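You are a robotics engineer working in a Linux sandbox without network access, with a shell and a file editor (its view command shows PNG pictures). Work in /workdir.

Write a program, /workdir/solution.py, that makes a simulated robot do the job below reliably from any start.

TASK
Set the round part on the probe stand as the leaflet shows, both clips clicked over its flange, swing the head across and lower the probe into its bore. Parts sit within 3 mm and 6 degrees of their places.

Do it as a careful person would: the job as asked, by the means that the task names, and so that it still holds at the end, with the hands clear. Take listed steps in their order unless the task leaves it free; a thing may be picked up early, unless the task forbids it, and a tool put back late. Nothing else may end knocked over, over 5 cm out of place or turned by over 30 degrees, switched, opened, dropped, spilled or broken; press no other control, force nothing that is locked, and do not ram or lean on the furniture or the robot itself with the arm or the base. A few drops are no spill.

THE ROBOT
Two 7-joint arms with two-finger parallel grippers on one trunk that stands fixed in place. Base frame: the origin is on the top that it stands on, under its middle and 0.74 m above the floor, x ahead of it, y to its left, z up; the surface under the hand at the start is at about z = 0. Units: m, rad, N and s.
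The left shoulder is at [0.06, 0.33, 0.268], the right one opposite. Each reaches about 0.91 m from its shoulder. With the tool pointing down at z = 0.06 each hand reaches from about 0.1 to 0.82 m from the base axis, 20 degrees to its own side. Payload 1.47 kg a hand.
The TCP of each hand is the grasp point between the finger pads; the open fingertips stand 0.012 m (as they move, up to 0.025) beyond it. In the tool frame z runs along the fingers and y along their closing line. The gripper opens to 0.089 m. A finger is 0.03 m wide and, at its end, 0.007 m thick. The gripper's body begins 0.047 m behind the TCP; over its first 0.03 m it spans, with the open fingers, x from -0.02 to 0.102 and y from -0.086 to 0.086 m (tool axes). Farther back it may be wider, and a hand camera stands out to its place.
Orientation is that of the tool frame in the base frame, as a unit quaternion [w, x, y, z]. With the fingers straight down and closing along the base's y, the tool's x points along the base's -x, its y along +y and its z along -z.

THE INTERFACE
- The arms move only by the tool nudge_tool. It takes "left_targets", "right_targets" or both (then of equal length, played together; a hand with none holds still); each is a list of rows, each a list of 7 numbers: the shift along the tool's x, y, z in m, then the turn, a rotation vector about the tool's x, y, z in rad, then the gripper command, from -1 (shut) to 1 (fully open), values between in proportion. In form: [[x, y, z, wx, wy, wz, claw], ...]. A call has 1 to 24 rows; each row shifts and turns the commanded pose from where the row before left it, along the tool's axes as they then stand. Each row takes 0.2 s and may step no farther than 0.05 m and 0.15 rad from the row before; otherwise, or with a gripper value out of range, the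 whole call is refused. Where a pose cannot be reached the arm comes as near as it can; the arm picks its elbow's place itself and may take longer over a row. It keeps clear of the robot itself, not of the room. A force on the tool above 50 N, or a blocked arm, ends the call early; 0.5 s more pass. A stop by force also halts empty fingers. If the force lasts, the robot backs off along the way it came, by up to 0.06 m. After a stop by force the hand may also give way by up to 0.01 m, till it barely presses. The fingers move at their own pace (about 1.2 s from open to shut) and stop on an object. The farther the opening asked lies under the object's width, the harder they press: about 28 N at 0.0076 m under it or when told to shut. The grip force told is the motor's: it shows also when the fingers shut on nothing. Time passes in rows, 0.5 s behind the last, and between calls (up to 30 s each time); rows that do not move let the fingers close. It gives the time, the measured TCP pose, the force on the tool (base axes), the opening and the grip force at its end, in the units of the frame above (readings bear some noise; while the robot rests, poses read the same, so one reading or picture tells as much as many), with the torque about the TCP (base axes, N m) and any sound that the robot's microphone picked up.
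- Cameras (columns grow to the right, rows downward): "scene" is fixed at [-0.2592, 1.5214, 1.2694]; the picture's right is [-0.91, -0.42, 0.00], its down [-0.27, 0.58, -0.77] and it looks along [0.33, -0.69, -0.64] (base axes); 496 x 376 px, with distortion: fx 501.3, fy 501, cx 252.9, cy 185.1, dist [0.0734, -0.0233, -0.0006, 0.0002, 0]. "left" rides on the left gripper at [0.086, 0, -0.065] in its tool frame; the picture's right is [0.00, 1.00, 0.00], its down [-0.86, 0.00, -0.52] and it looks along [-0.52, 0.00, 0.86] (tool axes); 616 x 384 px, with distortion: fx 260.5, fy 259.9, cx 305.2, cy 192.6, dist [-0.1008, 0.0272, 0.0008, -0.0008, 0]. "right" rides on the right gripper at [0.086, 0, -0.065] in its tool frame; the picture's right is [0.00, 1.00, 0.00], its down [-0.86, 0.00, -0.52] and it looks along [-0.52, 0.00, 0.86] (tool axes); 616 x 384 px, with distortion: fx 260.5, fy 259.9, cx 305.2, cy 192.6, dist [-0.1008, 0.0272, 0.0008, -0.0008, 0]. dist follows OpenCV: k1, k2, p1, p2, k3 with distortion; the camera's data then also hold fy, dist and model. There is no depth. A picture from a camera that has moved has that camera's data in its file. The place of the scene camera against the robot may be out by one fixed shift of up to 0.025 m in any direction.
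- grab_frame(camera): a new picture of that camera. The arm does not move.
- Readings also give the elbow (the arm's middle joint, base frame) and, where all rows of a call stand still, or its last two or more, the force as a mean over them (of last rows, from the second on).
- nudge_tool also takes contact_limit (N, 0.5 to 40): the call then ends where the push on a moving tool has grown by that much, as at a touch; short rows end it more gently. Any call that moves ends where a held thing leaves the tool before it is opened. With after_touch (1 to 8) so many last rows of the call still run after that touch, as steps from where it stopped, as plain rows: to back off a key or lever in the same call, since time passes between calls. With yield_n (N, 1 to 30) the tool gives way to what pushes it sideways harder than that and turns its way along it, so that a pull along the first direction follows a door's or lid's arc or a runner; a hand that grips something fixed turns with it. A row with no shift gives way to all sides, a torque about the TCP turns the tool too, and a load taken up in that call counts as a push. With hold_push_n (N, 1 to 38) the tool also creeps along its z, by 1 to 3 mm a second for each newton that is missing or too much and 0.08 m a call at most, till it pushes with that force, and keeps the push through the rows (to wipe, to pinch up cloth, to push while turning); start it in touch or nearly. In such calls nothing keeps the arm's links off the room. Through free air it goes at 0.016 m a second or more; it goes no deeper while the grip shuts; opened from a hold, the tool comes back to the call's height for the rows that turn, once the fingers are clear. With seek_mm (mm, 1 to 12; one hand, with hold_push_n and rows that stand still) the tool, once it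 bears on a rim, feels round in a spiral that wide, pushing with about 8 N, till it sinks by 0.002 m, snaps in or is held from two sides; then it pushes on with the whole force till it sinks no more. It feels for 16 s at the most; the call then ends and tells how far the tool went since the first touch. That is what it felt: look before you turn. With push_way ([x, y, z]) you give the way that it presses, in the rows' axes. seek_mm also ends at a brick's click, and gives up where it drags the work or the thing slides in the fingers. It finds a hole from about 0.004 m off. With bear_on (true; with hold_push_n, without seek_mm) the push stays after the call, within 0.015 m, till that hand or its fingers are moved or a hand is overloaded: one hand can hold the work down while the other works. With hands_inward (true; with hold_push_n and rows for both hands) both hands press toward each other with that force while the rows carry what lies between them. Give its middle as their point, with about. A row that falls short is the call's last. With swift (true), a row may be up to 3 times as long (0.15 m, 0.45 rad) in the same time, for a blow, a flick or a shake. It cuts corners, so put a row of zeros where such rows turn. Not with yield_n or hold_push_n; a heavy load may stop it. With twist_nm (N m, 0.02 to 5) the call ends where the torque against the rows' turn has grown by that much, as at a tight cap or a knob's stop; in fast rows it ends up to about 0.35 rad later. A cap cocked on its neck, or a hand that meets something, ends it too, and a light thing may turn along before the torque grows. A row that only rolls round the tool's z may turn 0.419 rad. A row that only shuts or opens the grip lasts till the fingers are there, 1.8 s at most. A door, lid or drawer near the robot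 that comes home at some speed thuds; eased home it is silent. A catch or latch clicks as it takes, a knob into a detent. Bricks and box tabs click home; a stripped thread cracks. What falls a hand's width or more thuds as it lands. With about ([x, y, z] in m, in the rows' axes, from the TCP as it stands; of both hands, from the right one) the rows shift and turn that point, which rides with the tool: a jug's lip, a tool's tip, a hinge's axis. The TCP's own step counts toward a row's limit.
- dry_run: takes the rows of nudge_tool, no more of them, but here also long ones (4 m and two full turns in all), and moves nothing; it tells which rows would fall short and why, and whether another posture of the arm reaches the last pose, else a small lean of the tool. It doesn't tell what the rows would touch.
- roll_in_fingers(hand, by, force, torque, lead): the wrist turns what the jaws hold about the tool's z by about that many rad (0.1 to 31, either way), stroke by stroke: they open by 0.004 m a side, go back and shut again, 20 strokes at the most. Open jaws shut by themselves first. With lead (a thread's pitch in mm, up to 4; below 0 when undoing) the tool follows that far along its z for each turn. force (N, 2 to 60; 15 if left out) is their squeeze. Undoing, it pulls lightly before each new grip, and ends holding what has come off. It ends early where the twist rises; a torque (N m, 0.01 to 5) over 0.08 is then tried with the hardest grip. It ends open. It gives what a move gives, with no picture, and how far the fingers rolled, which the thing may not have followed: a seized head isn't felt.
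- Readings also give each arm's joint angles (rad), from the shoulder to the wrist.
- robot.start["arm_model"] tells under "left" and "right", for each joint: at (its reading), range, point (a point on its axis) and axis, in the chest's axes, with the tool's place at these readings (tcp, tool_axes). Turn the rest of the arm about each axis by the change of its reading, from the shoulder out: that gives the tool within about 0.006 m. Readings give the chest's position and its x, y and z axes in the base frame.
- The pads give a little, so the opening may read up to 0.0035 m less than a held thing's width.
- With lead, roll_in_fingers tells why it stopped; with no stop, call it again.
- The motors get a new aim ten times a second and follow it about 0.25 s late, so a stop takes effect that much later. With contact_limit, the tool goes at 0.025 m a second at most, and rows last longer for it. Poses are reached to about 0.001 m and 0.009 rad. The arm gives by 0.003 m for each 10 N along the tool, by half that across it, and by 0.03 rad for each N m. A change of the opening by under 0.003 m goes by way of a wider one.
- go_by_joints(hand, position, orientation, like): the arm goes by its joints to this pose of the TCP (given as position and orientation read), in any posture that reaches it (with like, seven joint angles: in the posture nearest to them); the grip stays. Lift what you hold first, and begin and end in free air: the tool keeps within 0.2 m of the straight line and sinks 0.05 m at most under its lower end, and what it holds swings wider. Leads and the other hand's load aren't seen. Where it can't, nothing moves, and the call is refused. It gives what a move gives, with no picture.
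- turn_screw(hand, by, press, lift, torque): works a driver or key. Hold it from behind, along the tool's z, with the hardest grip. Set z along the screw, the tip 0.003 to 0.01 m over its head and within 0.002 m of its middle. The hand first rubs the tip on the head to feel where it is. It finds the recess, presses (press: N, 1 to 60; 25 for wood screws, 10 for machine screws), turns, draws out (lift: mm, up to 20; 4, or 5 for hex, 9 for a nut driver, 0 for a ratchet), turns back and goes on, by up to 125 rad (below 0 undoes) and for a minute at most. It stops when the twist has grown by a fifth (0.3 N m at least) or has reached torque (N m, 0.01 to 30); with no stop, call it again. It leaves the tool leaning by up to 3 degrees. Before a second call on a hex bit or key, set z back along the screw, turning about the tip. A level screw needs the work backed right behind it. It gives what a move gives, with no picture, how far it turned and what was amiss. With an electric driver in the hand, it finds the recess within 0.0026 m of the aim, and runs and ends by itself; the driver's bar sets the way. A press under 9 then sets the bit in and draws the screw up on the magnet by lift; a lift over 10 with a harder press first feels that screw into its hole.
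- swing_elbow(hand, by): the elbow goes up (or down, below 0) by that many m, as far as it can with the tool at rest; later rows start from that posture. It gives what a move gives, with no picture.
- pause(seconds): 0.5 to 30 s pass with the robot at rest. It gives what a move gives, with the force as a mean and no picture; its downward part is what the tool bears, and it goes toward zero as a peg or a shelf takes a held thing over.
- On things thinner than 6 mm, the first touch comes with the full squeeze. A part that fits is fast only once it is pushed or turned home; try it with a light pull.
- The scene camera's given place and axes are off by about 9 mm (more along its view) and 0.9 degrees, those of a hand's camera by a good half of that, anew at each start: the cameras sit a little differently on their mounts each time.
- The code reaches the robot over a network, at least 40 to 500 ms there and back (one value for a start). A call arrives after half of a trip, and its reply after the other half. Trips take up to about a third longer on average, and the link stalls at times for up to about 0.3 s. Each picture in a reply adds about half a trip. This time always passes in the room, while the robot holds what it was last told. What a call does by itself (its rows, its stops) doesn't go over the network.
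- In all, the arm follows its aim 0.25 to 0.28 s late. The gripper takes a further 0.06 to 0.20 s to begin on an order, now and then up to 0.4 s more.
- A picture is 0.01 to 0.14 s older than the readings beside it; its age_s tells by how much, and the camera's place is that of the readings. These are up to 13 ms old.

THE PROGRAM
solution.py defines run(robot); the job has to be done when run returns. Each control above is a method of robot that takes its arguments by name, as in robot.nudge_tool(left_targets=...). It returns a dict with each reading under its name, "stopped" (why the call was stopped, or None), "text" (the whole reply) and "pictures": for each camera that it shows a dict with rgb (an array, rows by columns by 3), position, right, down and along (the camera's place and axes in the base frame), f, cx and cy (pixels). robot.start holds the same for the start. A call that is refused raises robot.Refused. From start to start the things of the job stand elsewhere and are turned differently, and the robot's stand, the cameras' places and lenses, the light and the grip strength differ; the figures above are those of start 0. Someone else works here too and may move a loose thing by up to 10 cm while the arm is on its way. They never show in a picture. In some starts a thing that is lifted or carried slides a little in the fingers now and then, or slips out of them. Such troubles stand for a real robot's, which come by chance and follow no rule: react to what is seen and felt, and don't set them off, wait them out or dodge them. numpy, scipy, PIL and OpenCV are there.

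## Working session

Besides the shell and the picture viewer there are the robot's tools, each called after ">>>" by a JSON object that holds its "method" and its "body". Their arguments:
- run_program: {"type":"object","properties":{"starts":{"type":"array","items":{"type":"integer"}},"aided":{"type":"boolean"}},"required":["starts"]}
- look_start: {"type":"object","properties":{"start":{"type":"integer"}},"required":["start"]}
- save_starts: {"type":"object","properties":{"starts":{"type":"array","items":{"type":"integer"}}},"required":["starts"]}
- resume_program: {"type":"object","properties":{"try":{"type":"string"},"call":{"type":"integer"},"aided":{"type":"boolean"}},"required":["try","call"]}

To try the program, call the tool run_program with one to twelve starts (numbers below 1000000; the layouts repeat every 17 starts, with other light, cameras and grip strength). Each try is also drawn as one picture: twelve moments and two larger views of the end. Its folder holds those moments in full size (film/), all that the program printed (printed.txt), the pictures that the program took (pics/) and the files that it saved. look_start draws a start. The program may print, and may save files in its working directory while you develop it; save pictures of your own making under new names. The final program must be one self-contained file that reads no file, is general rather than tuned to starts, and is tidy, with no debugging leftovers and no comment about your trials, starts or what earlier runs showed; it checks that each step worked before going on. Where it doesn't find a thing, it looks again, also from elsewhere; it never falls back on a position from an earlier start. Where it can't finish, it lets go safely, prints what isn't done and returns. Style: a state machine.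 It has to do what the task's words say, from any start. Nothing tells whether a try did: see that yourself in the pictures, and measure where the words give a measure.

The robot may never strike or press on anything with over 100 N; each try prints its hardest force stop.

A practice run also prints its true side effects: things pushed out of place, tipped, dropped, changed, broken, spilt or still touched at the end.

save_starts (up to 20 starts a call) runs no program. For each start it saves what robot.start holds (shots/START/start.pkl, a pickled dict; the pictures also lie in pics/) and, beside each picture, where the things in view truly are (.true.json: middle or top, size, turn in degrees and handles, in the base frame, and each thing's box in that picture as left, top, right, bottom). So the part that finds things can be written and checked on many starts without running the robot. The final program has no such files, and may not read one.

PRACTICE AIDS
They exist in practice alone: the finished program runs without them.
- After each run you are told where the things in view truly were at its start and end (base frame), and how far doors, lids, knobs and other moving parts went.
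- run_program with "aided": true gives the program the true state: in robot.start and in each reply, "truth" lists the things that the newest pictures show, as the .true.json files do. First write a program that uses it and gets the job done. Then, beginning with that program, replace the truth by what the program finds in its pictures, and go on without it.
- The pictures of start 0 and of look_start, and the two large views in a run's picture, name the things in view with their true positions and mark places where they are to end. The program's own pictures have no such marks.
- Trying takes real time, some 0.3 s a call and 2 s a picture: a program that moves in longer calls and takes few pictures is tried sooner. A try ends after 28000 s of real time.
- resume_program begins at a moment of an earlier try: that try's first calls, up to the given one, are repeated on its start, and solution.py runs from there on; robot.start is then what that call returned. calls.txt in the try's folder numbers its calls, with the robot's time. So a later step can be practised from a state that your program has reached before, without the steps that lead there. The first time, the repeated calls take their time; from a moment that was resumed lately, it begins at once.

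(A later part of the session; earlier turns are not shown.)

```bash
cd /workdir; cat src/c_things.py src/d_world.py
```

```text
# ---------------------------------------------------------------- the things of the job

@dataclass(eq=False)
class Kind:
    """What a thing of the job looks like and where the fingers take it.  Its z axis is its own upright."""
    name: str
    shape: Shape
    hint: dict = None       # colour: points round the anchor that show it, however the thing is turned
    samples: dict = None    # colour: points of the thing's own frame that show it
    marks: tuple = ()       # flat circles that show from above
    anchor: float = 0.0     # height of a point on the axis; things that may lie any way have one
    waist: Round = None     # the piece that the fingers take
    wing: Shape = None      # what stands out beyond the waist
    is_round: bool = False
    count: int = 1

    @property
    def width(self):
        return 2 * self.waist.radii[0]


@dataclass(eq=False)
class Thing:
    kind: Kind
    pose: np.ndarray
    quality: float = 1.0    # how well it fitted the pictures
    troubles: int = 0       # how often it could not be moved as planned

    @property
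    def middle(self):
        return apply(self.pose, self.kind.shape.middle)

    def distance(self, points, horizon=0.08):
        return self.kind.shape.distance(self.pose, points, horizon)

    @property
    def is_upright(self):
        return self.pose[2, 2] > np.cos(15 * DEG)

    def overlaps(self, other):
        return (other.distance(apply(self.pose, self.kind.shape.core)) < 0).any()


def rings(*rows):
    """Points on circles given as (radius in mm, height in mm, count)."""
    return np.vstack([circle(radius * MM, z * MM, count) for radius, z, count in rows])


def lattice(xs, ys, zs):
    return np.array(list(itertools.product(xs, ys, zs))) * MM


def mark(radius, z, colour, at=(0, 0)):
    return Round((z, z), radius, colour, at)


STAGE_TOP, RECESS_FLOOR, PEG_LENGTH = 0.040, 0.035, 0.012
PIN_HOLES = ((35.6, 0), (-25.2, 25.2), (-25.2, -25.2))
SOCKETS = ((0, 50), (0, -50))
HOLDER_HOLES = ((-29.5, -46), (-29.5, 0), (-29.5, 46), (36.4, -30), (36.4, 30))

STAND = Kind(
    "stand",
    Shape(Box((-54, -66, 20), (54, 66, 40)), Box((-67, -76, 0), (80, 76, 20)), Box((80, -68, 0), (110, 68, 20)),
          Box((110, -55, 0), (140, 55, 20)), Box((140, -42, 0), (166, 42, 20)), Round((20, 36), 32, at=(122, 0)),
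          Round((36, 237), 24, at=(122, 0)), Round((113, 128), 30, at=(122, 0))),
    hint={"pale": rings((13, 35, 8)), "slate": rings((42, 40, 12))},
    samples={"pale": np.vstack([rings((18, 35, 8)), lattice([72], [-62, -35, 35, 62], [20])]),
             "slate": np.vstack([lattice([-48, 48], [-45, -20, 20, 45], [40]), lattice([-25, 25], [-60, 60], [40])]),
             "dark": np.array([(*at, 40) for at in PIN_HOLES + SOCKETS]) * MM},
    marks=(mark(22, 34.8, "pale"), mark(27, 40, "dark"), *(mark(4.6, 40, "dark", at) for at in PIN_HOLES),
           *(mark(6.65, 40, "pale", at) for at in SOCKETS), *(mark(4.4, 40, "dark", at) for at in SOCKETS),
           *(mark(3, 40, "pale", at) for at in itertools.product((-45, 45), (-57, 57)))))

COLUMN = shift(0.122, 0, 0)
HEAD = Kind(
    "head",
    Shape(Box((-27, -27, 176), (27, 27, 228)), Box((-13, 25, 186), (13, 100, 218)),
          Box((-68, 96, 175), (22, 148, 226)), Round((137, 176), 25, at=(-42, 122)),
          Round((135, 176), 9, at=(0, 122)), Round((112, 135), 3, at=(0, 122)), Round((226, 256), 15, at=(0, 122))))

HOLDER = Kind(
    "holder", Shape(Box((-52, -65, 0), (52, 65, 20), "dark")),
    hint={"dark": rings((20, 20, 6), (45, 20, 12)), "table": rings((95, 0, 12))},
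    samples={"dark": lattice([-47, 0, 47], [-60, -20, 20, 60], [20]),
             "table": np.vstack([lattice([-60, 60], [-45, 0, 45], [10]), lattice([-35, 0, 35], [-73, 73], [10])]),
             "pit": np.array([(*at, 20) for at in HOLDER_HOLES]) * MM},
    marks=tuple(mark(5, 20, "dark", at) for at in HOLDER_HOLES))

GLASS_RING = Round((0, 14), 26, "dark")
GLASS_LOOK = {"dark": rings((24.2, 13, 16)), "glass": rings((8, 14, 4), (17, 14, 8)), "light": rings((36, 7, 8))}
GLASS = Kind("glass insert", Shape(GLASS_RING), GLASS_LOOK, GLASS_LOOK, marks=(mark(22.3, 14, "light"),),
             waist=GLASS_RING, is_round=True)

FLANGE, BOSS = Round((0, 8), 29), Round((8, 24), 18.3, "pale")
PART_LOOK = {"pale": rings((25.5, 8, 12), (14, 24, 8)), "dull": rings((36, 4, 12))}
PART = Kind("round part", Shape(FLANGE, mark(29, 8, "pale"), BOSS), PART_LOOK, PART_LOOK,
            marks=(mark(18.3, 24, "pale"), mark(10, 24, "dark")), waist=BOSS, wing=Shape(FLANGE), is_round=True)

PIN_BODY = Round((12, 30), 6, "brass")
PIN = Kind("centring pin", Shape(Round((0, 12), 4, "brass"), PIN_BODY, Round((30, 37), (6, 3.5), "brass")),
           hint={"brass": rings((0, 0, 1))},
           samples={"brass": rings((2.5, 1.5, 4), (2.5, 7, 3), (4.5, 14, 5), (4.5, 21, 5), (4.5, 29, 5), (2, 35.5, 4))},
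           anchor=0.021, waist=PIN_BODY, is_round=True, count=3)

TONGUE, CAP = Box((-6, -6, 30), (27, 6, 33), "red"), Round((33, 48), 8, "red")
CLIP = Kind("clip", Shape(Round((0, 12), 4, "steel"), Round((12, 30), 6.25, "steel"), TONGUE, CAP),
            hint={"red": rings((0, 0, 1))},
            samples={"red": np.vstack([rings((6.5, 35, 6), (6.5, 46.5, 6)), lattice([13, 19, 25], [-4.5, 4.5], [31.5])]),
                     "other": rings((2.5, 1.5, 3), (2.5, 7, 3), (4.5, 14, 4), (4.5, 22, 4))},
            anchor=0.040, waist=CAP, wing=Shape(TONGUE), count=2)


@dataclass(eq=False)
class Seat:
    """A place for a thing to go, straight down."""
    name: str
    kind: Kind
    pose: np.ndarray
    depth: float = 0.0      # how far above its place the thing may meet a rim
    drop: float = 0.0       # how much of that depth it may slide down by itself
    any_spin: bool = True
    clicks: bool = False
    thing: Thing = None     # what has been seen to sit in it


def leaflet(stand):
    """The seats on the stand, in the order in which the leaflet fills them."""
    def on_stage(at, z):
        return stand @ shift(at[0] * MM, at[1] * MM, z)

    floor = STAGE_TOP - PEG_LENGTH
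    return [Seat("the glass insert", GLASS, on_stage((0, 0), RECESS_FLOOR), STAGE_TOP - RECESS_FLOOR),
            *(Seat(f"centring pin {k + 1}", PIN, on_stage(at, floor), PEG_LENGTH, 6 * MM) for k, at in enumerate(PIN_HOLES)),
            Seat("the round part", PART, on_stage((0, 0), RECESS_FLOOR + 0.014), 0.016),
            *(Seat(f"the {side} clip", CLIP, on_stage(at, floor) @ turn(2, heading(-np.array(at))), PEG_LENGTH, any_spin=False, clicks=True)
              for side, at in zip(("left", "right"), SOCKETS))]


# ---------------------------------------------------------------- the known world

class Clutter:
    """Whatever else stands on the table, as heights over a grid; what has not been seen counts as full."""

    CELL, CORNER, CELLS = 0.006, np.array([-0.24, -0.3, 0.0]), (176, 236, 62)
    TALLEST = 0.276

    def __init__(self):
        self.ground = self.CORNER + self.CELL * np.moveaxis(np.indices(self.CELLS[:2] + (1,))[..., 0], 0, -1)
        self.heights = np.full(self.CELLS[:2], self.TALLEST)
        self.rebuild()

    def carve(self, picture):
        """Whatever lies on a line of sight to bare table is empty."""
        bare = (picture.colours["table"] > 0.5).astype(np.uint8)
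        bare = cv2.dilate(cv2.erode(bare, np.ones((5, 5))), np.ones((3, 3)))
        for z in np.concatenate([np.arange(0, 8), np.arange(8, self.TALLEST / self.CELL, 2)]) * self.CELL:
            higher = self.heights > z
            pixels = (picture.project(self.ground[higher] + z * UP) + 0.5).clip(0, picture.camera.size - 1).astype(int)
            self.heights[higher] = np.where(bare[pixels[:, 1], pixels[:, 0]], z, self.heights[higher])

    def make_room(self, thing):
        """A thing that is known by its shape is no clutter."""
        near = thing.distance((self.ground + 5 * MM * UP).reshape(-1, 3)) < 0.016
        self.heights[near.reshape(self.heights.shape)] = 0

    def rebuild(self):
        """Work out the distances anew.  Low, narrow strips are tape; narrow slits come from green in drawings."""
        heights = np.where(self.heights > 0.015, self.heights, ndimage.grey_opening(self.heights, (3, 3)))
        heights = ndimage.grey_closing(heights, (5, 5))
        free = np.arange(self.CELLS[2]) * self.CELL >= heights[..., None] - MM
        self.field = (ndimage.distance_transform_edt(free) * self.CELL - 3 * MM).astype(np.float32)

    def distance(self, points):
        return ndimage.map_coordinates(self.field, ((points - self.CORNER) / self.CELL).T, order=1, mode="nearest")


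class World:
    """The table, the things whose places are known, and the clutter."""

    def __init__(self, base):
        self.things = [Thing(Kind("mast", MAST), np.eye(4)), Thing(Kind("pedestal", PEDESTAL), base)]
        self.clutter = Clutter()

    def update_clutter(self, pictures):
        for picture in pictures:
            self.clutter.carve(picture)
        for thing in self.things:
            self.clutter.make_room(thing)
        self.clutter.rebuild()

    def altered(self, without=(), added=()):
        """The same world with some things taken out or put in."""
        other = copy.copy(self)
        other.things = [thing for thing in self.things if thing not in without] + list(added)
        return other

    def distance(self, points, horizon=0.09):
        """Distance of points (... x 3) from everything that stands on the table."""
        flat = points.reshape(-1, 3)
        out = self.clutter.distance(flat)
        low, high = flat.min(0, initial=9), flat.max(0, initial=-9)
        for thing in self.things:
            if length(thing.middle - thing.middle.clip(low, high)) < thing.kind.shape.reach + horizon:
                out = np.minimum(out, thing.distance(flat, horizon))
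        return out.reshape(points.shape[:-1])

    def clearance(self, centres, radii, floor=0.0):
        """The least room round each set of spheres (... x M), the table at the floor's height included."""
        return (np.minimum(self.distance(centres, radii.max() + 0.04), centres[..., 2] - floor) - radii).min(-1)
```

```bash
cd /workdir; cat src/e_motion.py
```

```text
# ---------------------------------------------------------------- moving

class Arm:
    """One arm as the interface offers it."""

    def __init__(self, robot, side):
        self.robot, self.side, self.reply = robot, side, robot.start
        self.kinematics = Kinematics(robot.start["arm_model"][side], robot.start["chest position"])
        self.aim, self.opening = self.pose, FULL_GAP

    def reading(self, name):
        return np.array(self.reply[f"{self.side}_{name}"])

    @property
    def pose(self):
        pose = shift(self.reading("position"))
        pose[:3, :3] = Rotation.from_quat(np.roll(self.reading("orientation"), -1)).as_matrix()
        return pose

    @property
    def joints(self):
        return self.reading("joint angles")

    @property
    def gap(self):
        return float(self.reading("finger_gap"))

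    def jump(self, joints):
        """Go to a posture by the joints; tells whether the controller took the move."""
        pose = self.kinematics.frames(joints)[0, 6]
        try:
            self.reply = self.robot.go_by_joints(
                hand=self.side, position=pose[:3, 3].tolist(), like=joints.tolist(),
                orientation=np.roll(Rotation.from_matrix(pose[:3, :3]).as_quat(), 1).tolist())
        except self.robot.Refused:
            return False
        self.aim = pose
        if self.reply["stopped"]:
            self.aim = self.pose
            raise Setback(f"the arm stopped on its way ({self.reply['stopped']})")
        return True

    def nudge(self, steps, **options):
        """Play up to 24 rows; tells whether they ran to their end."""
        claw = min(2 * self.opening / FULL_GAP - 1, 1.0)
        rows = [[*map(float, step), float(claw)] for step in steps]
        self.reply = self.robot.nudge_tool(**{f"{self.side}_targets": rows}, **options)
        for step in steps:
            self.aim = self.aim @ motion(step)
        ended_early = self.reply["stopped"] or "out of reach" in self.reply["text"]
        if ended_early or options.keys() - {"contact_limit"}:
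            self.aim = self.pose
        return not ended_early

    def slide(self, pose, pace=0.015, **options):
        """Go straight to a pose by at most pace a row, slowing down toward it; tells whether it was reached."""
        whole = difference(self.aim, pose)
        count = int(2 * max(length(whole[:3]) / pace, length(whole[3:]) / min(6 * pace, 0.14))) + 2
        stations = motion(whole * (1 - np.linspace(1, 0, count + 1)[:, None] ** 2))
        steps = list(map(difference, stations, stations[1:]))
        return all(self.nudge(steps[k:k + 24], **options) for k in range(0, count, 24))

    def grip(self, opening):
        self.opening = opening
        self.nudge(np.zeros((1, 6)))


class Pilot:
    """Takes the arm through the known world without touching anything."""

    BERTH = 0.014

    def __init__(self, arm, world):
        self.arm, self.kinematics, self.world = arm, arm.kinematics, world
        self.random = np.random.default_rng(0)

    def link_room(self, frames, hand):
        """Room that the links have to spare, against the world and against the robot itself."""
        centres, radii = self.kinematics.link_spheres(frames)
        outer = self.kinematics.owner > 1
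        room = self.world.clearance(centres[:, outer], radii[outer]) - 0.012
        own = self.kinematics.self_room(frames, hand)
        return np.minimum(room, np.minimum(5 * own, own + 1.5 * self.BERTH))

    def room(self, joints, hand):
        frames = self.kinematics.frames(joints)
        hand_room = self.world.clearance(apply(frames[:, 6], hand[:, :3]), hand[:, 3], floor=0.035)
        return np.minimum(hand_room, self.link_room(frames, hand))

    def is_natural(self, joints):
        """Postures with the elbow up and not far back: only these does the controller take as they are given."""
        return ((np.abs(joints[:, 2]) < 1.7) & (joints[:, 1] > -0.9) & (joints[:, 1] < 1.2)
                & (self.kinematics.slack(joints) > 0.04))

    def postures(self, pose, hand):
        """The postures that reach a pose with the links clear, and how awkward each is."""
        joints = self.kinematics.postures(pose)
        joints = joints[self.is_natural(joints)]
        if len(joints) == 0:
            return joints, np.zeros(0)
        frames = self.kinematics.frames(joints)
        room = self.link_room(frames, hand)
        cost = (2 * (0.565 - frames[:, 2, 2, 3]) + 0.004 / (np.clip(room, 0, 0.04) + 0.004)
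                + 0.08 / np.minimum(self.kinematics.slack(joints), 0.5) + 0.1 * joints[:, 2] ** 2
                + 0.04 / (np.minimum(np.abs(joints[:, 5]), 0.5) + 0.02) + 0.6 * ramp(np.abs(joints[:, 4]), 1.2, 2.2) - 0.3)
        return joints[room > 0], cost[room > 0]

    def posture(self, start, end, hand):
        """The best posture at a pose from which the arm can slide on to another, if any: (cost, joints) or None."""
        ends, end_costs = self.postures(start if end is None else end, hand)
        starts, start_costs = (ends, end_costs) if end is None or len(ends) == 0 else self.postures(start, hand)
        if len(starts) == 0:
            return None
        change = np.abs(starts[:, None] - ends).max(2)
        costs = (start_costs[:, None] + end_costs) / 2 + np.where(change < 0.6, 0.5 * change, np.inf)
        costs = costs.min(1) + 0.02 * np.square(starts - self.arm.joints).sum(1)
        return (costs.min(), starts[costs.argmin()]) if np.isfinite(costs.min()) else None

    def is_free(self, start, end, hand, ends):
        """Whether a leg keeps its berth; near the two ends of the whole route it need have no more than they."""
        joints = np.linspace(start, end, int(np.abs(start - end).max() / 0.04) + 3)
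        near_ends = self.room(ends, hand) - 0.003 + 0.04 * np.abs(joints[:, None] - ends).max(2)
        return (self.room(joints, hand) > np.minimum(near_ends.min(1), self.BERTH)).all()

    def ways_out(self, joints):
        """Postures like this one with the tool drawn back, upward or both."""
        pose, found = self.kinematics.frames(joints)[0, 6], [joints]
        for back, up in ((0.05, 0), (0.1, 0), (0, 0.06), (0.06, 0.06), (0, 0.15), (0.1, 0.12), (0, 0.28), (0.1, 0.22)):
            options = self.kinematics.postures(shift(0, 0, up) @ pose @ shift(0, 0, -back))
            if len(options) and pose[2, 3] + up < 0.45:
                found.append(options[np.square(options - joints).sum(1).argmin()])
        return np.array(found)

    def route(self, goal, hand):
        """Postures that lead to the goal, from a roadmap whose legs are checked as they are needed."""
        ends = np.array([self.arm.joints, goal])
        if self.is_free(*ends, hand, ends):
            return [goal]
        first, last = self.ways_out(ends[0]), self.ways_out(goal)
        for spread in (0.2, 0.4, 0.8):
            along = self.random.uniform(-0.4, 1.4, (600, 1)).clip(0, 1)
            nodes = self.random.choice(first, 600) * (1 - along) + self.random.choice(last, 600) * along
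            nodes += self.random.normal(size=nodes.shape) * self.random.uniform(0.1, 1, along.shape) * spread
            nodes = np.vstack([first[1:], last[1:], nodes])
            nodes = nodes[self.is_natural(nodes) & (self.kinematics.frames(nodes)[:, 6, 2, 3] < 0.55)]
            nodes = np.vstack([ends, nodes[self.room(nodes, hand) > 1.3 * self.BERTH][:90]])
            change, tools = np.abs(nodes[:, None] - nodes), self.kinematics.frames(nodes)[:, 6, :3]
            legs = (1 + change.max(2) + 0.2 * change.max(2) ** 2 + 0.3 * change.sum(2)
                    + length(tools[:, None, :, 2] - tools[:, :, 2]) + 4 * length(tools[:, None, :, 3] - tools[:, :, 3]))
            checked = set()
            for _ in range(500):
                costs, onward = csgraph.dijkstra(legs, indices=1, return_predecessors=True)
                if not np.isfinite(costs[0]):
                    break
                path = [0]
                while path[-1] != 1:
                    path.append(onward[path[-1]])
                for leg in zip(path, path[1:]):
                    if leg not in checked and not self.is_free(*nodes[list(leg)], hand, ends):
                        legs[leg] = legs[leg[::-1]] = 0
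                        break
                    checked.add(leg)
                else:
                    return list(nodes[path[1:]])
        raise NoWay("no clear way for the arm")

    def travel(self, goal, hand):
        """Go to a posture leg by leg, each checked again from where the arm truly is."""
        ends, stops = np.array([self.arm.joints, goal]), self.route(goal, hand)
        for _ in range(24):
            tool = self.kinematics.frames(np.linspace(self.arm.joints, stops[0], 21))[:, 6, :3, 3]
            strays = length(tool - np.linspace(tool[0], tool[-1], 21)).max() > 0.14
            if strays or tool[:, 2].min() < min(tool[0, 2], tool[-1, 2]) - 0.03 or not self.arm.jump(stops[0]):
                if np.abs(self.arm.joints - stops[0]).max() < 0.15:
                    break
                stops.insert(0, (self.arm.joints + stops[0]) / 2)
                continue
            stops.pop(0)
            if not stops:
                return
            if not self.is_free(self.arm.joints, stops[0], hand, ends):
                ends[0], stops = self.arm.joints, self.route(goal, hand)
        raise NoWay("the arm does not keep to its route")
```

```bash
cd /workdir; cat src/f_vision.py src/g_lookout.py
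```

```text
# ---------------------------------------------------------------- seeing

class Camera:
    """A hand camera: its lens, how it truly sits on its mount, and how the table looks to it."""

    def __init__(self, data):
        self.focal, self.centre = np.array([data["f"], data["fy"]]), np.array([data["cx"], data["cy"]])
        self.distortion = np.array(data["dist"])
        self.size = np.array(data["rgb"].shape[1::-1])
        self.correction = np.eye(4)
        self.gains, self.table_green = np.ones(3), 0.055
        coarse = np.indices(self.size // 4).T * 4 + 1.5
        flat = cv2.undistortPoints(((coarse - self.centre) / self.focal).reshape(-1, 1, 2), np.eye(3), self.distortion)
        rays = np.dstack([flat.reshape(coarse.shape), np.ones(coarse.shape[:2])])
        self.rays = rays / length(rays)[..., None]

    def project(self, points):
        """Pixels of points in the camera's own axes."""
        depth = np.maximum(points[..., 2], 1e-3)
        x, y = (points[..., 0] / depth).clip(-3, 3), (points[..., 1] / depth).clip(-3, 3)
        k1, k2, p1, p2, k3 = self.distortion
        square = x * x + y * y
        scale = np.where(points[..., 2] > 1e-3, 1 + square * (k1 + square * (k2 + square * k3)), 1e3)
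        bent = [x * scale + 2 * p1 * x * y + p2 * (square + 2 * x * x),
                y * scale + 2 * p2 * x * y + p1 * (square + 2 * y * y)]
        return np.stack(bent, -1) * self.focal + self.centre

    def learn_table(self, pictures):
        """Take the greenest of the common colours for the table, and balance the colours on it."""
        rgb = np.vstack([cv2.GaussianBlur(p.rgb, (0, 0), 1.5)[::3, ::3].reshape(-1, 3) for p in pictures])
        red, green, blue = np.log(rgb[(rgb.min(1) > 40) & (rgb.max(1) < 245)]).T
        tint = np.stack([green - (red + blue) / 2, red - blue], 1)
        counts, greens, warmths = np.histogram2d(*tint.T, (np.arange(-0.2, 0.3, 0.004), np.arange(-0.6, 0.6, 0.008)))
        counts = ndimage.gaussian_filter(counts, 2)
        peaks = np.argwhere((counts == ndimage.maximum_filter(counts, 7)) & (counts > 0.25 * counts.max()))
        peak = np.array([greens[peaks[-1, 0]], warmths[peaks[-1, 1]]])
        greenness, warmth = np.median(tint[(np.abs(tint - peak) < (0.02, 0.05)).all(1)], 0)
        self.gains = np.exp([-warmth / 2, -greenness, warmth / 2]).astype(np.float32)
        self.table_green = float(np.clip(greenness - np.median(tint[tint[:, 0] < greenness - 0.03, 0]), 0.04, 0.08))


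class Picture:
    """A picture with the camera's place; what the robot's own spheres cover counts as unseen."""

    def __init__(self, camera, data, blockers):
        self.camera, self.rgb = camera, data["rgb"].astype(np.float32)
        self.stated = shift(data["position"])
        self.stated[:3, :3] = Rotation.from_matrix(np.stack([data["right"], data["down"], data["along"]], 1)).as_matrix()
        centres = apply(inverse(self.pose), blockers[:, :3])
        tangents = np.sqrt(np.maximum(np.square(centres).sum(1) - np.square(blockers[:, 3] + 2 * MM), 1e-6))
        self.open = ~(camera.rays @ centres.T > tangents).any(2)
        self.open[[0, -1]] = self.open[:, [0, -1]] = False

    @property
    def pose(self):
        return self.stated @ self.camera.correction

    @property
    def eye(self):
        return self.pose[:3, 3]

    def project(self, points):
        return self.camera.project(apply(inverse(self.pose), points))

    def shows(self, pixels):
        column, row = np.moveaxis((pixels.clip(0, self.camera.size - 1) / 4).astype(int), -1, 0)
        return self.open[row, column]

    @cached_property
    def channels(self):
        """Brightness (1 on the table), greenness (0 on grey things, 1 on the table), warmth and redness."""
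        rgb = cv2.GaussianBlur(self.rgb, (0, 0), 0.6) * self.camera.gains
        red, green, blue = np.moveaxis(rgb, -1, 0)
        bright = (red + green + blue) / 3 + 3
        greenness = cv2.GaussianBlur(green - (red + blue) / 2, (0, 0), 1.0) / self.camera.table_green + bright
        is_table = (np.abs(greenness / bright - 1) < 0.4) & (np.abs(red - blue) < 0.06 * bright) & (bright > 50)
        level = np.percentile(bright[is_table], 60) if is_table.mean() > 0.02 else np.float32(125)
        return bright / level, greenness / level, ((red + green) / 2 - blue) / level, (red - green) / level

    @cached_property
    def colours(self):
        """For each colour, how surely each pixel shows it (0 to 1)."""
        bright, green, warm, red = self.channels
        green, warm, red = green / bright, warm / (bright + 0.1), red / (bright + 0.1)
        plain = ramp(np.abs(warm), 0.3, 0.15)
        table = ramp(green, 0.3, 0.7) * ramp(np.abs(warm), 0.2, 0.1) * ramp(bright, 0.3, 0.45) * ramp(bright, 1.6, 1.4)
        grey = plain * ramp(green, 0.8, 0.4)
        dark, pale = ramp(bright, 0.95, 0.65) * (1 - table) * plain, grey * ramp(bright, 0.6, 1.0)
        maps = {"table": table, "other": 1 - table, "dark": dark, "light": ramp(bright, 0.4, 0.8),
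                "pale": pale, "dull": 1 - pale, "slate": grey * ramp(warm, 0.02, -0.03) * ramp(bright, 0.4, 0.6),
                "glass": ramp(green, 0.4, 1.2) * plain,
                "pit": ramp(bright / cv2.medianBlur(cv2.blur(bright, (15, 15)), 3), 0.95, 0.6),
                "brass": ramp(warm, 0.12, 0.5) * ramp(red - 0.7 * warm, 0.12, 0),
                "red": ramp(red, 0.12, 0.55) * ramp(red - warm, -0.1, 0.1)}
        shown = np.kron(self.open, np.ones((4, 4), bool))
        return {name: np.where(shown, image, 0.3).astype(np.float16) for name, image in maps.items()}

    def colour_at(self, colour, points):
        pixels = (self.project(points) + 0.5).clip(0, self.camera.size - 1).astype(int)
        return self.colours[colour][pixels[..., 1], pixels[..., 0]].astype(np.float32)

    @cached_property
    def contrasts(self):
        """For each colour, an image that drops at the edge of a patch of that colour."""
        bright, green, warm, red = self.channels
        return {"brass": warm, "red": red, "steel": -0.4 * green, "pale": bright - 0.3 * green,
                "light": bright, "dark": -bright}

    def outline(self, kind, pose):
        """Points along the thing's silhouette and marks: colour, points in its frame, pixels, outward normals, size."""
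        pieces = [piece for piece in kind.shape.pieces if piece.colour]
        marks = [m for m in kind.marks if apply(inverse(pose), self.eye)[2] > m.heights[0]]
        hulls = []
        for piece in pieces + marks:
            pixels = self.project(apply(pose, piece.vertices))
            order = cv2.convexHull(pixels.astype(np.float32), returnPoints=False).ravel()
            sides = np.roll(pixels[order], -1, 0) - pixels[order]
            hulls.append((piece, order, pixels[order], sides[:, ::-1] * [1, -1] / (length(sides)[:, None] + 1e-9)))
        for index, (piece, order, corners, normals) in enumerate(hulls):
            run = np.concatenate([[0], np.cumsum(length(np.roll(corners, -1, 0) - corners))])
            if not 8 < run[-1] < 3000:
                continue
            where = np.interp(np.linspace(0, run[-1], int(np.clip(run[-1] / 2.5, 12, 70)), endpoint=False),
                              run, np.arange(len(run)))
            side, part = where.astype(int), (where % 1)[:, None]
            points = piece.vertices[order[side]] * (1 - part) + piece.vertices[np.roll(order, -1)[side]] * part
            pixels = self.project(apply(pose, points))
            keep = self.shows(pixels)
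            for other, _, other_corners, other_normals in hulls[:len(pieces) * (index < len(pieces))]:
                if other is not piece:
                    beyond = (pixels + 1.5 * normals[side])[:, None] - other_corners
                    keep &= (beyond * other_normals).sum(-1).max(1) > 0.5
            if keep.any():
                yield piece.colour, points[keep], pixels[keep], normals[side][keep], run[-1] / np.pi

    def edges(self, kind, pose, reach):
        """Outline points, their normals, the pixels where edges show within reach, and whether one does."""
        offsets = np.arange(-reach - 1.25, reach + 1.3, 0.5)
        found = [(np.zeros((0, 3)), np.zeros((0, 2)), np.zeros((0, 2)), np.zeros(0, bool))]
        for colour, points, pixels, normals, size in self.outline(kind, pose):
            if reach > 3 and size < 2 * reach:
                continue
            across = (pixels[:, None] + offsets[:, None] * normals[:, None]).astype(np.float32)
            profile = cv2.remap(self.contrasts[colour], across, None, cv2.INTER_CUBIC)
            drop, at = profile[:, :-3] - profile[:, 3:], offsets[:-3] + 0.75
            best = (drop / (1 + 0.5 * (at / reach) ** 2))[:, 1:-1].argmax(1) + 1
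            before, top, after = (drop[np.arange(len(drop)), best + k] for k in (-1, 0, 1))
            bend = np.minimum(before + after - 2 * top, -1e-6)
            offset = at[best] + 0.25 * ((before - after) / bend).clip(-2, 2)
            found.append((points, normals, pixels + offset[:, None] * normals, (top > 0.045) & (np.abs(offset) < reach)))
        return [np.concatenate(column) for column in zip(*found)]

    def support(self, kind, pose, within=1.0):
        """The share of the thing's outline along which the picture shows an edge."""
        points, normals, seen, shown = self.edges(kind, pose, 2.5)
        off = ((self.project(apply(pose, points)) - seen) * normals).sum(1)
        return (shown / (1 + (off / within) ** 4)).sum() / max(len(points), 25)


def likeness(samples, poses, pictures):
    """How well the colours fit (0 to 1), for each picture and pose."""
    return np.array([np.mean([picture.colour_at(colour, apply(poses, points)).mean(-1)
                              for colour, points in samples.items()], 0) for picture in pictures])


def agreed_likeness(samples, poses, pictures):
    """The likeness in the three pictures that fit best, as the others may have something in the way.

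    Bare table seen where the thing's main colour should be counts against it in any picture.
    """
    scores = likeness(samples, poses, pictures)
    bare = likeness({"table": next(iter(samples.values()))}, poses, pictures)
    return np.sort(scores, 0)[-3:].mean(0) + 0.01 * scores.mean(0) - 0.4 * bare.max(0)


def looseness(kind):
    """How far a first guess of a pose may be off, along and about each of the thing's axes."""
    lean = 8 * DEG if kind.waist else 0.05 * DEG
    return np.array([4 * MM, 4 * MM, 4 * MM if kind.waist else 1 * MM, lean, lean, 0 if kind.is_round else 8 * DEG])


def fit(kind, pose, pictures, reaches=(3, 2, 1.5), play=None, calibrate=False):
    """Move a pose until its outline lies on the pictures' edges; the camera's mount may be fitted along.

    Each of the six rows of play is one way, and how far, the pose may be off.
    """
    camera = pictures[0].camera
    play = block_diag(np.diag(looseness(kind)) if play is None else play,
                      np.diag(np.repeat([4 * MM, 0.5 * DEG], 3) * calibrate))
    about, trials = shift(0, 0, kind.anchor), np.vstack([np.zeros(12), play * 0.01])
    for reach in reaches:
        rows = []
        for picture in pictures:
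            points, normals, seen, shown = picture.edges(kind, pose, reach)
            views = inverse(picture.pose @ motion(trials[:, 6:])) @ pose @ about @ motion(trials[:, :6]) @ inverse(about)
            rows.append(((camera.project(apply(views, points[shown])) - seen[shown]) * normals[shown]).sum(-1))
        off = np.hstack(rows)
        slopes, step = (off[1:] - off[0]) / 0.01, np.zeros(12)
        for scale in reach * np.array([1, 0.7, 0.5, 0.35, 0.3, 0.3]):
            weighted = slopes / (1 + ((off[0] + step @ slopes) / scale) ** 2)
            step = -np.linalg.solve(weighted @ slopes.T + 2 * np.eye(12), weighted @ off[0])
        pose = pose @ about @ motion((step @ play)[:6]) @ inverse(about)
        camera.correction = camera.correction @ motion((step @ play)[6:])
    return pose


def rated(kind, pose, pictures):
    """The thing that fits the pictures near a pose; its quality tells how well it does."""
    scores = likeness(kind.samples, pose[None], pictures)[:, 0]
    views = [pictures[k] for k in np.argsort(-scores)[:4] if scores[k] > max(0.55, 0.75 * scores.max())]
    if len(views) < 2:
        return Thing(kind, pose, 0.0)
    pose = fit(kind, pose, views)
    support = np.sort([view.support(kind, pose) for view in views])[-3:].mean()
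    return Thing(kind, pose, support * agreed_likeness(kind.samples, pose[None], pictures)[0])


def is_gone(thing, pictures):
    """Whether a picture shows bare table where the thing should be."""
    return likeness({"table": next(iter(thing.kind.samples.values()))}, thing.pose[None], pictures).max() > 0.65


def likely_spots(kind, pictures, centre, radius):
    """Places within a circle where the pictures hint at a thing of this kind, the likeliest first."""
    pace = np.clip(kind.shape.reach / 9, 4 * MM, 9 * MM)
    span = np.arange(-radius, radius, pace)
    heights = np.arange(0.007, 0.08, 0.007) if kind.anchor else [0.0]
    spots = np.stack(np.meshgrid(centre[0] + span, centre[1] + span, heights), -1).reshape(-1, 3)
    spots = spots[length(spots[:, :2] - centre[:2]) < radius]
    scores = agreed_likeness(kind.hint, shift(spots), pictures)
    spots = spots[np.argsort(-scores)[:(scores > 0.45).sum()]]
    while len(spots):
        yield spots[0]
        spots = spots[length(spots - spots[0]) > 0.7 * kind.shape.reach]


def guesses(kind, spot, pictures, random):
    """A few different poses near a spot whose colours fit well."""
    count = 2500 if kind.anchor else 40 if kind.is_round else 800
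    poses = shift(spot + random.normal(size=(count, 3)) * 2 * MM * [1, 1, kind.anchor > 0])
    if kind.anchor:
        poses[:, :3, :3] = Rotation.random(count, random).as_matrix()
    else:
        poses = poses @ turn(2, random.uniform(-np.pi, np.pi, count))
    about = shift(0, 0, kind.anchor)
    corners = kind.shape.vertices[::4]

    def merit(anchored):
        own = anchored.reshape(-1, 4, 4) @ inverse(about)
        sunk = ramp(apply(own, corners)[..., 2].min(1), -2 * MM, -12 * MM)
        return (agreed_likeness(kind.samples, own, pictures) - sunk).reshape(anchored.shape[:-2])

    poses = poses[np.argsort(-merit(poses))[:10]]
    play = looseness(kind) * (np.array([0.6, 0.6, 0.6, 2, 2, 2]) if kind.anchor else np.array([1, 1, 0, 0, 0, 1]))
    for scale in np.geomspace(1, 0.15, 10):
        steps = random.normal(size=(len(poses), 30, 6)) * play * scale * (np.arange(30) > 0)[:, None]
        tried = poses[:, None] @ motion(steps)
        poses = tried[np.arange(len(poses)), merit(tried).argmax(1)]
    poses = poses[np.argsort(-merit(poses))]
    if kind.anchor and kind.is_round:
        poses = np.stack([poses, poses @ turn(0, np.pi) @ shift(0, 0, 5 * MM)], 1).reshape(-1, 4, 4)
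    axes, chosen = slice(2, 3) if kind.is_round else slice(0, 3), []
    for pose in poses:
        if all(np.abs(pose[:3, axes] - other[:3, axes]).max() > 0.5 for other in chosen):
            chosen.append(pose)
    return [pose @ inverse(about) for pose in chosen[:3]]


def find(kind, pictures, centre, radius, most=1):
    """Up to so many things of a kind within a circle, the one that fits the pictures best first."""
    random = np.random.default_rng(0)
    spots = itertools.islice(likely_spots(kind, pictures, centre, radius), 2 * most + 3)
    found = [rated(kind, pose, pictures) for spot in spots for pose in guesses(kind, spot, pictures, random)]
    things = []
    for thing in sorted(found, key=lambda t: -t.quality):
        if thing.quality > 0.25 and not any(thing.overlaps(other) for other in things):
            things.append(thing)
    return things[:most]


class Lookout:
    """Brings the hand camera to places from which it sees what is asked for."""

    MOUNT = np.array([0.086, 0.0, -0.065])
    SQUINT = 21 * DEG       # between the fingers' direction and the line of sight to the open part of a picture

    def __init__(self, robot, pilot):
        self.robot, self.pilot, self.arm, self.world = robot, pilot, pilot.arm, pilot.world
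        self.camera = Camera(robot.start["pictures"][self.arm.side])

    def snap(self):
        data = self.robot.grab_frame(camera=self.arm.side)["pictures"][self.arm.side]
        fingers = finger_spheres(self.arm.gap)
        centres, radii = self.arm.kinematics.link_spheres(self.arm.kinematics.frames(self.arm.joints))
        blockers = np.column_stack([np.vstack([apply(self.arm.pose, fingers[:, :3]), centres[0]]),
                                    np.concatenate([fingers[:, 3], radii])])
        return Picture(self.camera, data, blockers)

    def look(self, points, distance, lean=30 * DEG, earlier=(), without=(), yaw=None):
        """A picture of some points, leaning by about so much, from another side than the earlier pictures."""
        target, hand = np.mean(points, 0), hand_spheres(FULL_GAP)
        yaws, leans, spans = (grid.ravel() for grid in np.meshgrid(
            np.arange(24) * 15 * DEG, np.array([-55, -42, -30, -15, 0, 15, 30]) * DEG, [1, 1.3]))
        poses = (shift(target) @ turn(2, yaws) @ turn(1, np.pi + leans) @ shift(-distance * spans[:, None] * UP)
                 @ turn(1, self.SQUINT) @ shift(-self.MOUNT))
        eyes = apply(poses, self.MOUNT)
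        lines = points[:, None] + (eyes[:, None, None] - points[:, None]) * np.geomspace(0.03, 1, 24)[:, None]
        hidden = (self.world.altered(without).distance(lines) < 0).any(-1).mean(-1)
        costs = 6 * hidden + (np.abs(np.abs(leans) - lean) / (20 * DEG)) ** 2 + 2 * (spans - 1)
        if yaw is not None:
            costs += np.abs(wrap(yaws - yaw))
        for picture in earlier:
            former = (picture.eye - target) / length(picture.eye - target)
            costs += 3 * ramp(np.arccos(((eyes - target) @ former / length(eyes - target)).clip(-1, 1)), 50 * DEG, 0)
        room = self.world.clearance(apply(poses, hand[:, :3]), hand[:, 3], floor=0.035)
        costs = np.where(room > self.pilot.BERTH, costs + 0.01 / np.maximum(room, 0.01), np.inf)
        options = []
        for k in np.argsort(costs)[:min(np.isfinite(costs).sum(), 80)]:
            posture = self.pilot.posture(poses[k], None, hand)
            if posture:
                options.append((costs[k] + posture[0] + 0.25 * np.abs(posture[1] - self.arm.joints).max(), posture[1]))
            if len(options) == 10:
                break
        if self.arm.opening != FULL_GAP:
            self.arm.grip(FULL_GAP)
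        for _, joints in sorted(options, key=lambda option: option[0])[:4]:
            with contextlib.suppress(NoWay):
                self.pilot.travel(joints, hand)
                return self.snap()
        raise NoWay("no place to look from")

    def look_round(self, points, count=3, distance=0.16, without=(), earlier=()):
        pictures = []
        for _ in range(count):
            pictures.append(self.look(points, distance, earlier=[*earlier, *pictures], without=without))
        return pictures
```

```bash
cd /workdir; cat src/h_grasp.py src/i_fitter.py
```

```text
# ---------------------------------------------------------------- choosing grips

SPINS = np.arange(24) * 15 * DEG
HOVER = 0.045


@cache
def holds_on(kind):
    """Tool poses in a thing's frame that pinch its waist (spins x holds), and how unsure each hold is."""
    tilts, across, along = (grid.ravel() for grid in np.meshgrid(
        np.arange(-9, 10), np.arange(-24, 25, 3) * MM, np.arange(-12, 20, 1.5) * MM, indexing="ij"))
    tip, (low, high) = fingertip(kind.width), kind.waist.heights
    poses = (shift(0, 0, (low + high) / 2) @ turn(1, np.pi + tilts * 10 * DEG)
             @ shift(np.stack([across, 0 * across, along - tip], 1)))
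    line = apply(inverse(poses), np.linspace(low + MM, high - MM, 30)[:, None] * UP)
    inside = np.minimum(PAD_HALF_WIDTH - np.abs(line[..., 0]), tip - line[..., 2])
    bite = np.sqrt(ramp(inside, 0.5 * MM, 5 * MM)).mean(1) * (high - low - 2 * MM)
    costs = (7 * MM / np.maximum(bite, MM)) ** 2 + 0.3 * (across / PAD_HALF_WIDTH) ** 2
    keep = bite > 3 * MM
    return turn(2, SPINS)[:, None] @ poses[keep], costs[keep]


def squared_up(thing):
    """A round thing's pose spun about its axis so that its y lies level."""
    if not thing.kind.is_round or thing.is_upright:
        return thing.pose
    return thing.pose @ turn(2, heading(thing.pose[2, :2]))


@dataclass
class Access:
    """One way for the hand to come to a thing or to its seat."""
    grip: np.ndarray        # the tool's pose there
    lift: np.ndarray        # the straight way from there into free air
    joints: np.ndarray      # the posture at the end of that way
    opening: float
    hold: np.ndarray        # the tool's pose in the thing's frame


class Accesses:
    """All the ways to have the fingers on a thing at one pose, with a cost for each spin and hold.

    The fingertips are checked for all of them at once, the hand and the arm only for those that come into question.
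    A thing that may drop into its seat is held higher by as much as keeps the fingertips off the rim.
    """

    def __init__(self, pilot, world, kind, pose, holds, play, slants=(0,), drop=0.0):
        self.pilot, self.slants, self.opening, self.examined = pilot, slants, kind.width + 2 * play, set()
        self.world = world.altered(added=[Thing(Kind("wing", kind.wing), pose)] if kind.wing else [])
        self.opened, self.shut = finger_spheres(self.opening, fine=True), finger_spheres(kind.width, fine=True)
        self.holds, self.tilts = holds, np.round(np.arcsin(holds[0, :, 2, 0].clip(-1, 1)), 2)
        self.grips, self.lifts = pose @ self.holds, np.zeros(self.holds.shape[:2] + (3,))
        tips = self.shut[(self.shut[:, 3] < 2 * MM) & (np.abs(self.shut[:, 0]) > 0.013)]
        raised = np.clip(pose[2, 3] + PEG_LENGTH + 3 * MM - self.lowest(tips), 0, drop)
        self.grips[..., 2, 3] += raised
        above_table = np.minimum(self.lowest(tips), self.lowest(HAND_BODY) - 5 * MM)
        self.room = self.room_left(self.grips, np.minimum(above_table, 0.02), ((tips, MM),))
        self.costs = 0.3 * (np.arccos(-self.grips[..., 2, 2].clip(-1, 1)) / (45 * DEG)) ** 2 + 100 * raised
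        self.costs += self.tightness(self.room)

    @staticmethod
    def tightness(room):
        return np.where(room > 0, 1.2 * MM / (np.abs(room) + 0.4 * MM), np.inf)

    def lowest(self, part):
        return (self.grips[..., 2, :3] @ part[:, :3].T - part[:, 3]).min(-1) + self.grips[..., 2, 3]

    def room_left(self, grips, room, parts):
        """What is left of the room once some more parts of the hand, each with its berth, have been checked."""
        room = room.copy()
        for part, berth in parts:
            left = room > 0
            room[left] = np.minimum(room[left], self.world.clearance(apply(grips[left], part[:, :3]), part[:, 3]) - berth)
        return room

    def examine(self, group):
        """Check the whole hand and its way in for the holds of one spin and tilt."""
        grips = self.grips[group]
        room = self.room_left(grips, self.room[group], ((HAND_BODY, 5 * MM), (self.opened, MM), (self.shut, MM)))
        lifts, best = np.zeros((len(grips), 3)), np.zeros(len(grips))
        for slant in self.slants:
            lift = (1 - slant) * UP - slant * grips[0, :3, 2]
            lift, left = HOVER * lift / length(lift), np.where(best < 0.8 * room, room, 0)
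            for share, berth in ((1, 8 * MM), (0.6, 5 * MM), (0.25, 5 * MM)):
                left = self.room_left(shift(share * lift) @ grips, left, ((HAND_BODY, berth), (self.opened, MM)))
            lifts[left > best], best = lift, np.maximum(left, best)
        self.lifts[group] = lifts
        self.costs[group] += self.tightness(best) - self.tightness(self.room[group])

    def checked(self, spin, hold):
        """The access, if all has been checked for it; otherwise one more check is made, which may raise its cost."""
        tilt = self.tilts[hold]
        group = spin, (self.tilts == tilt) & np.isfinite(self.costs[spin])
        if (spin, tilt, "hand") not in self.examined:
            self.examined.add((spin, tilt, "hand"))
            return self.examine(group)
        grip, lift = self.grips[spin, hold], self.lifts[spin, hold]
        posture = self.pilot.posture(shift(lift) @ grip, grip, hand_spheres(self.opening))
        if posture and (spin, tilt, "arm") in self.examined:
            return Access(grip, lift, posture[1], self.opening, self.holds[spin, hold])
        self.examined.add((spin, tilt, "arm"))
        self.costs[group] += max(posture[0] - 0.5, 0) if posture else np.inf
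        return None

    def best(self):
        """The cheapest access, if there is any."""
        while np.isfinite(self.costs.min()):
            access = self.checked(*np.unravel_index(self.costs.argmin(), self.costs.shape))
            if access:
                return access
        return None


def best_transfer(kind, picks, puts, any_spin, limit):
    """The cheapest pair of accesses with one hold, as (cost, pick, put); None if there is none under the limit."""
    while True:
        totals = picks.costs + (puts.costs.min(0) if any_spin else puts.costs) + holds_on(kind)[1]
        spin, hold = np.unravel_index(totals.argmin(), totals.shape)
        if not totals[spin, hold] < limit:
            return None
        pick = picks.checked(spin, hold)
        put = pick and puts.checked(puts.costs[:, hold].argmin() if any_spin else spin, hold)
        if put:
            return totals[spin, hold], pick, put


# ---------------------------------------------------------------- handling

class Fitter:
    """Picks a thing up and puts it into a seat, checking by sight and by touch."""

    TOUCH = 4.0

    def __init__(self, pilot, lookout):
        self.pilot, self.lookout, self.arm, self.world = pilot, lookout, pilot.arm, pilot.world
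        self.thing = self.in_hand = None
        self.way_out = None

    @property
    def held_pose(self):
        return self.arm.pose @ self.in_hand

    def load(self):
        """The hand with what it holds, as spheres."""
        core = apply(self.in_hand, self.thing.kind.shape.core[::2])
        return np.vstack([hand_spheres(self.arm.gap), np.insert(core, 3, 0.4 * self.thing.kind.shape.reach, 1)])

    def has_hold(self, kind):
        return -4 * MM < self.arm.gap - kind.width < 2 * MM

    def check_hold(self):
        if not self.has_hold(self.thing.kind):
            raise Setback(f"the {self.thing.kind.name} is not in the fingers")

    def pick(self, thing, access):
        kind = thing.kind
        self.arm.grip(access.opening)
        self.pilot.travel(access.joints, hand_spheres(access.opening))
        if is_gone(thing, [self.lookout.snap()]):
            raise Setback(f"the {kind.name} has been moved")
        self.way_out = access
        self.arm.slide(access.grip, 0.01, contact_limit=self.TOUCH)
        if length(self.arm.pose[:3, 3] - access.grip[:3, 3]) > 2.5 * MM:
            raise Setback(f"the fingers touched something on their way to the {kind.name}")
        self.arm.grip(0)
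        self.thing, self.in_hand = thing, inverse(access.hold)
        self.in_hand[[0, 2], 3] += difference(self.arm.pose, access.grip)[[0, 2]]
        self.world.things.remove(thing)
        self.check_hold()
        self.withdraw()
        self.check_hold()

    def withdraw(self):
        """Leave the place of the last grip the way the hand came."""
        access, self.way_out = self.way_out, None
        left = HOVER - (self.arm.aim[:3, 3] - access.grip[:3, 3]) @ access.lift / HOVER
        self.arm.slide(shift(access.lift * max(left, 0) / HOVER) @ self.arm.aim)

    def let_go(self):
        self.arm.grip(self.way_out.opening)
        self.thing = None
        self.withdraw()

    def look_at_load(self):
        """See how the thing sits between the pads; tells how far it has slid."""
        kind, picture, expected = self.thing.kind, self.lookout.snap(), self.held_pose
        x, y, z = self.in_hand[:3, :3]
        play = block_diag(np.array([x * 3 * MM, y * 0.4 * MM, z * 3 * MM]),
                          np.array([x * 0.5 * DEG, y * 8 * DEG, UP * 4 * DEG * (not kind.is_round)]))
        poses = [fit(kind, expected, [picture], reaches, play) for reaches in ((3, 2, 1.5), (10, 6, 4, 3, 2, 1.5))]
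        supports = [picture.support(kind, pose) for pose in poses]
        pose = poses[int(supports[1] > supports[0] + 0.05)]
        slid = length(apply(pose, kind.shape.core) - apply(expected, kind.shape.core)).max()
        self.lookout.robot.note('load', np.round(supports, 2), round(picture.support(kind, expected), 2), (difference(self.in_hand, inverse(self.arm.pose) @ pose) * ([1e3] * 3 + [1 / DEG] * 3)).round(1), round(slid * 1e3, 1))
        if slid < 2 * MM:
            return 0.0
        self.in_hand = inverse(self.arm.pose) @ pose
        return slid

    def carry(self, seat):
        """Bring the held thing over its seat."""
        for _ in range(4):
            holds = turn(2, SPINS if seat.any_spin else [0])[:, None] @ inverse(self.in_hand)
            access = Accesses(self.pilot, self.world, seat.kind, seat.pose, holds, 3 * MM, drop=seat.drop).best()
            if access is None:
                raise NoWay(f"the hand cannot bring the {seat.kind.name} to its place")
            self.pilot.travel(access.joints, self.load())
            self.check_hold()
            if not self.look_at_load():
                break
        return access

    def put(self, seat):
        access = self.way_out = self.carry(seat)
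        home = access.grip[2, 3]
        rise = (access.grip @ self.in_hand)[2, 3] - seat.pose[2, 3]
        self.arm.slide(shift(0, 0, seat.depth - rise + 3 * MM) @ access.grip, contact_limit=self.TOUCH)
        self.arm.slide(shift(0, 0, 0 if rise > MM else -3 * MM) @ access.grip, 0.004, contact_limit=self.TOUCH)
        self.lookout.robot.note('height', round((self.arm.pose[2, 3] - home) * 1e3, 1), 'rise', round(rise * 1e3, 1))
        if self.arm.pose[2, 3] > home + 2.5 * MM:
            self.press(8, seek_mm=5)
            self.lookout.robot.note('height', round((self.arm.pose[2, 3] - home) * 1e3, 1))
        self.check_hold()
        if seat.clicks:
            self.lookout.snap()
            for force in (6, 10, 14, 18, 24):
                self.press(force)
                self.lookout.robot.note('height', round((self.arm.pose[2, 3] - home) * 1e3, 1))
                if 'click' in self.arm.reply['text']:
                    break
        self.held_at = shift(0, 0, -rise) @ self.held_pose
        self.let_go()

    def press(self, force, **options):
        """Push straight down until the force is there."""
        self.arm.nudge(np.zeros((8, 6)), hold_push_n=force, push_way=(-self.arm.aim[2, :3]).tolist(), **options)
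```

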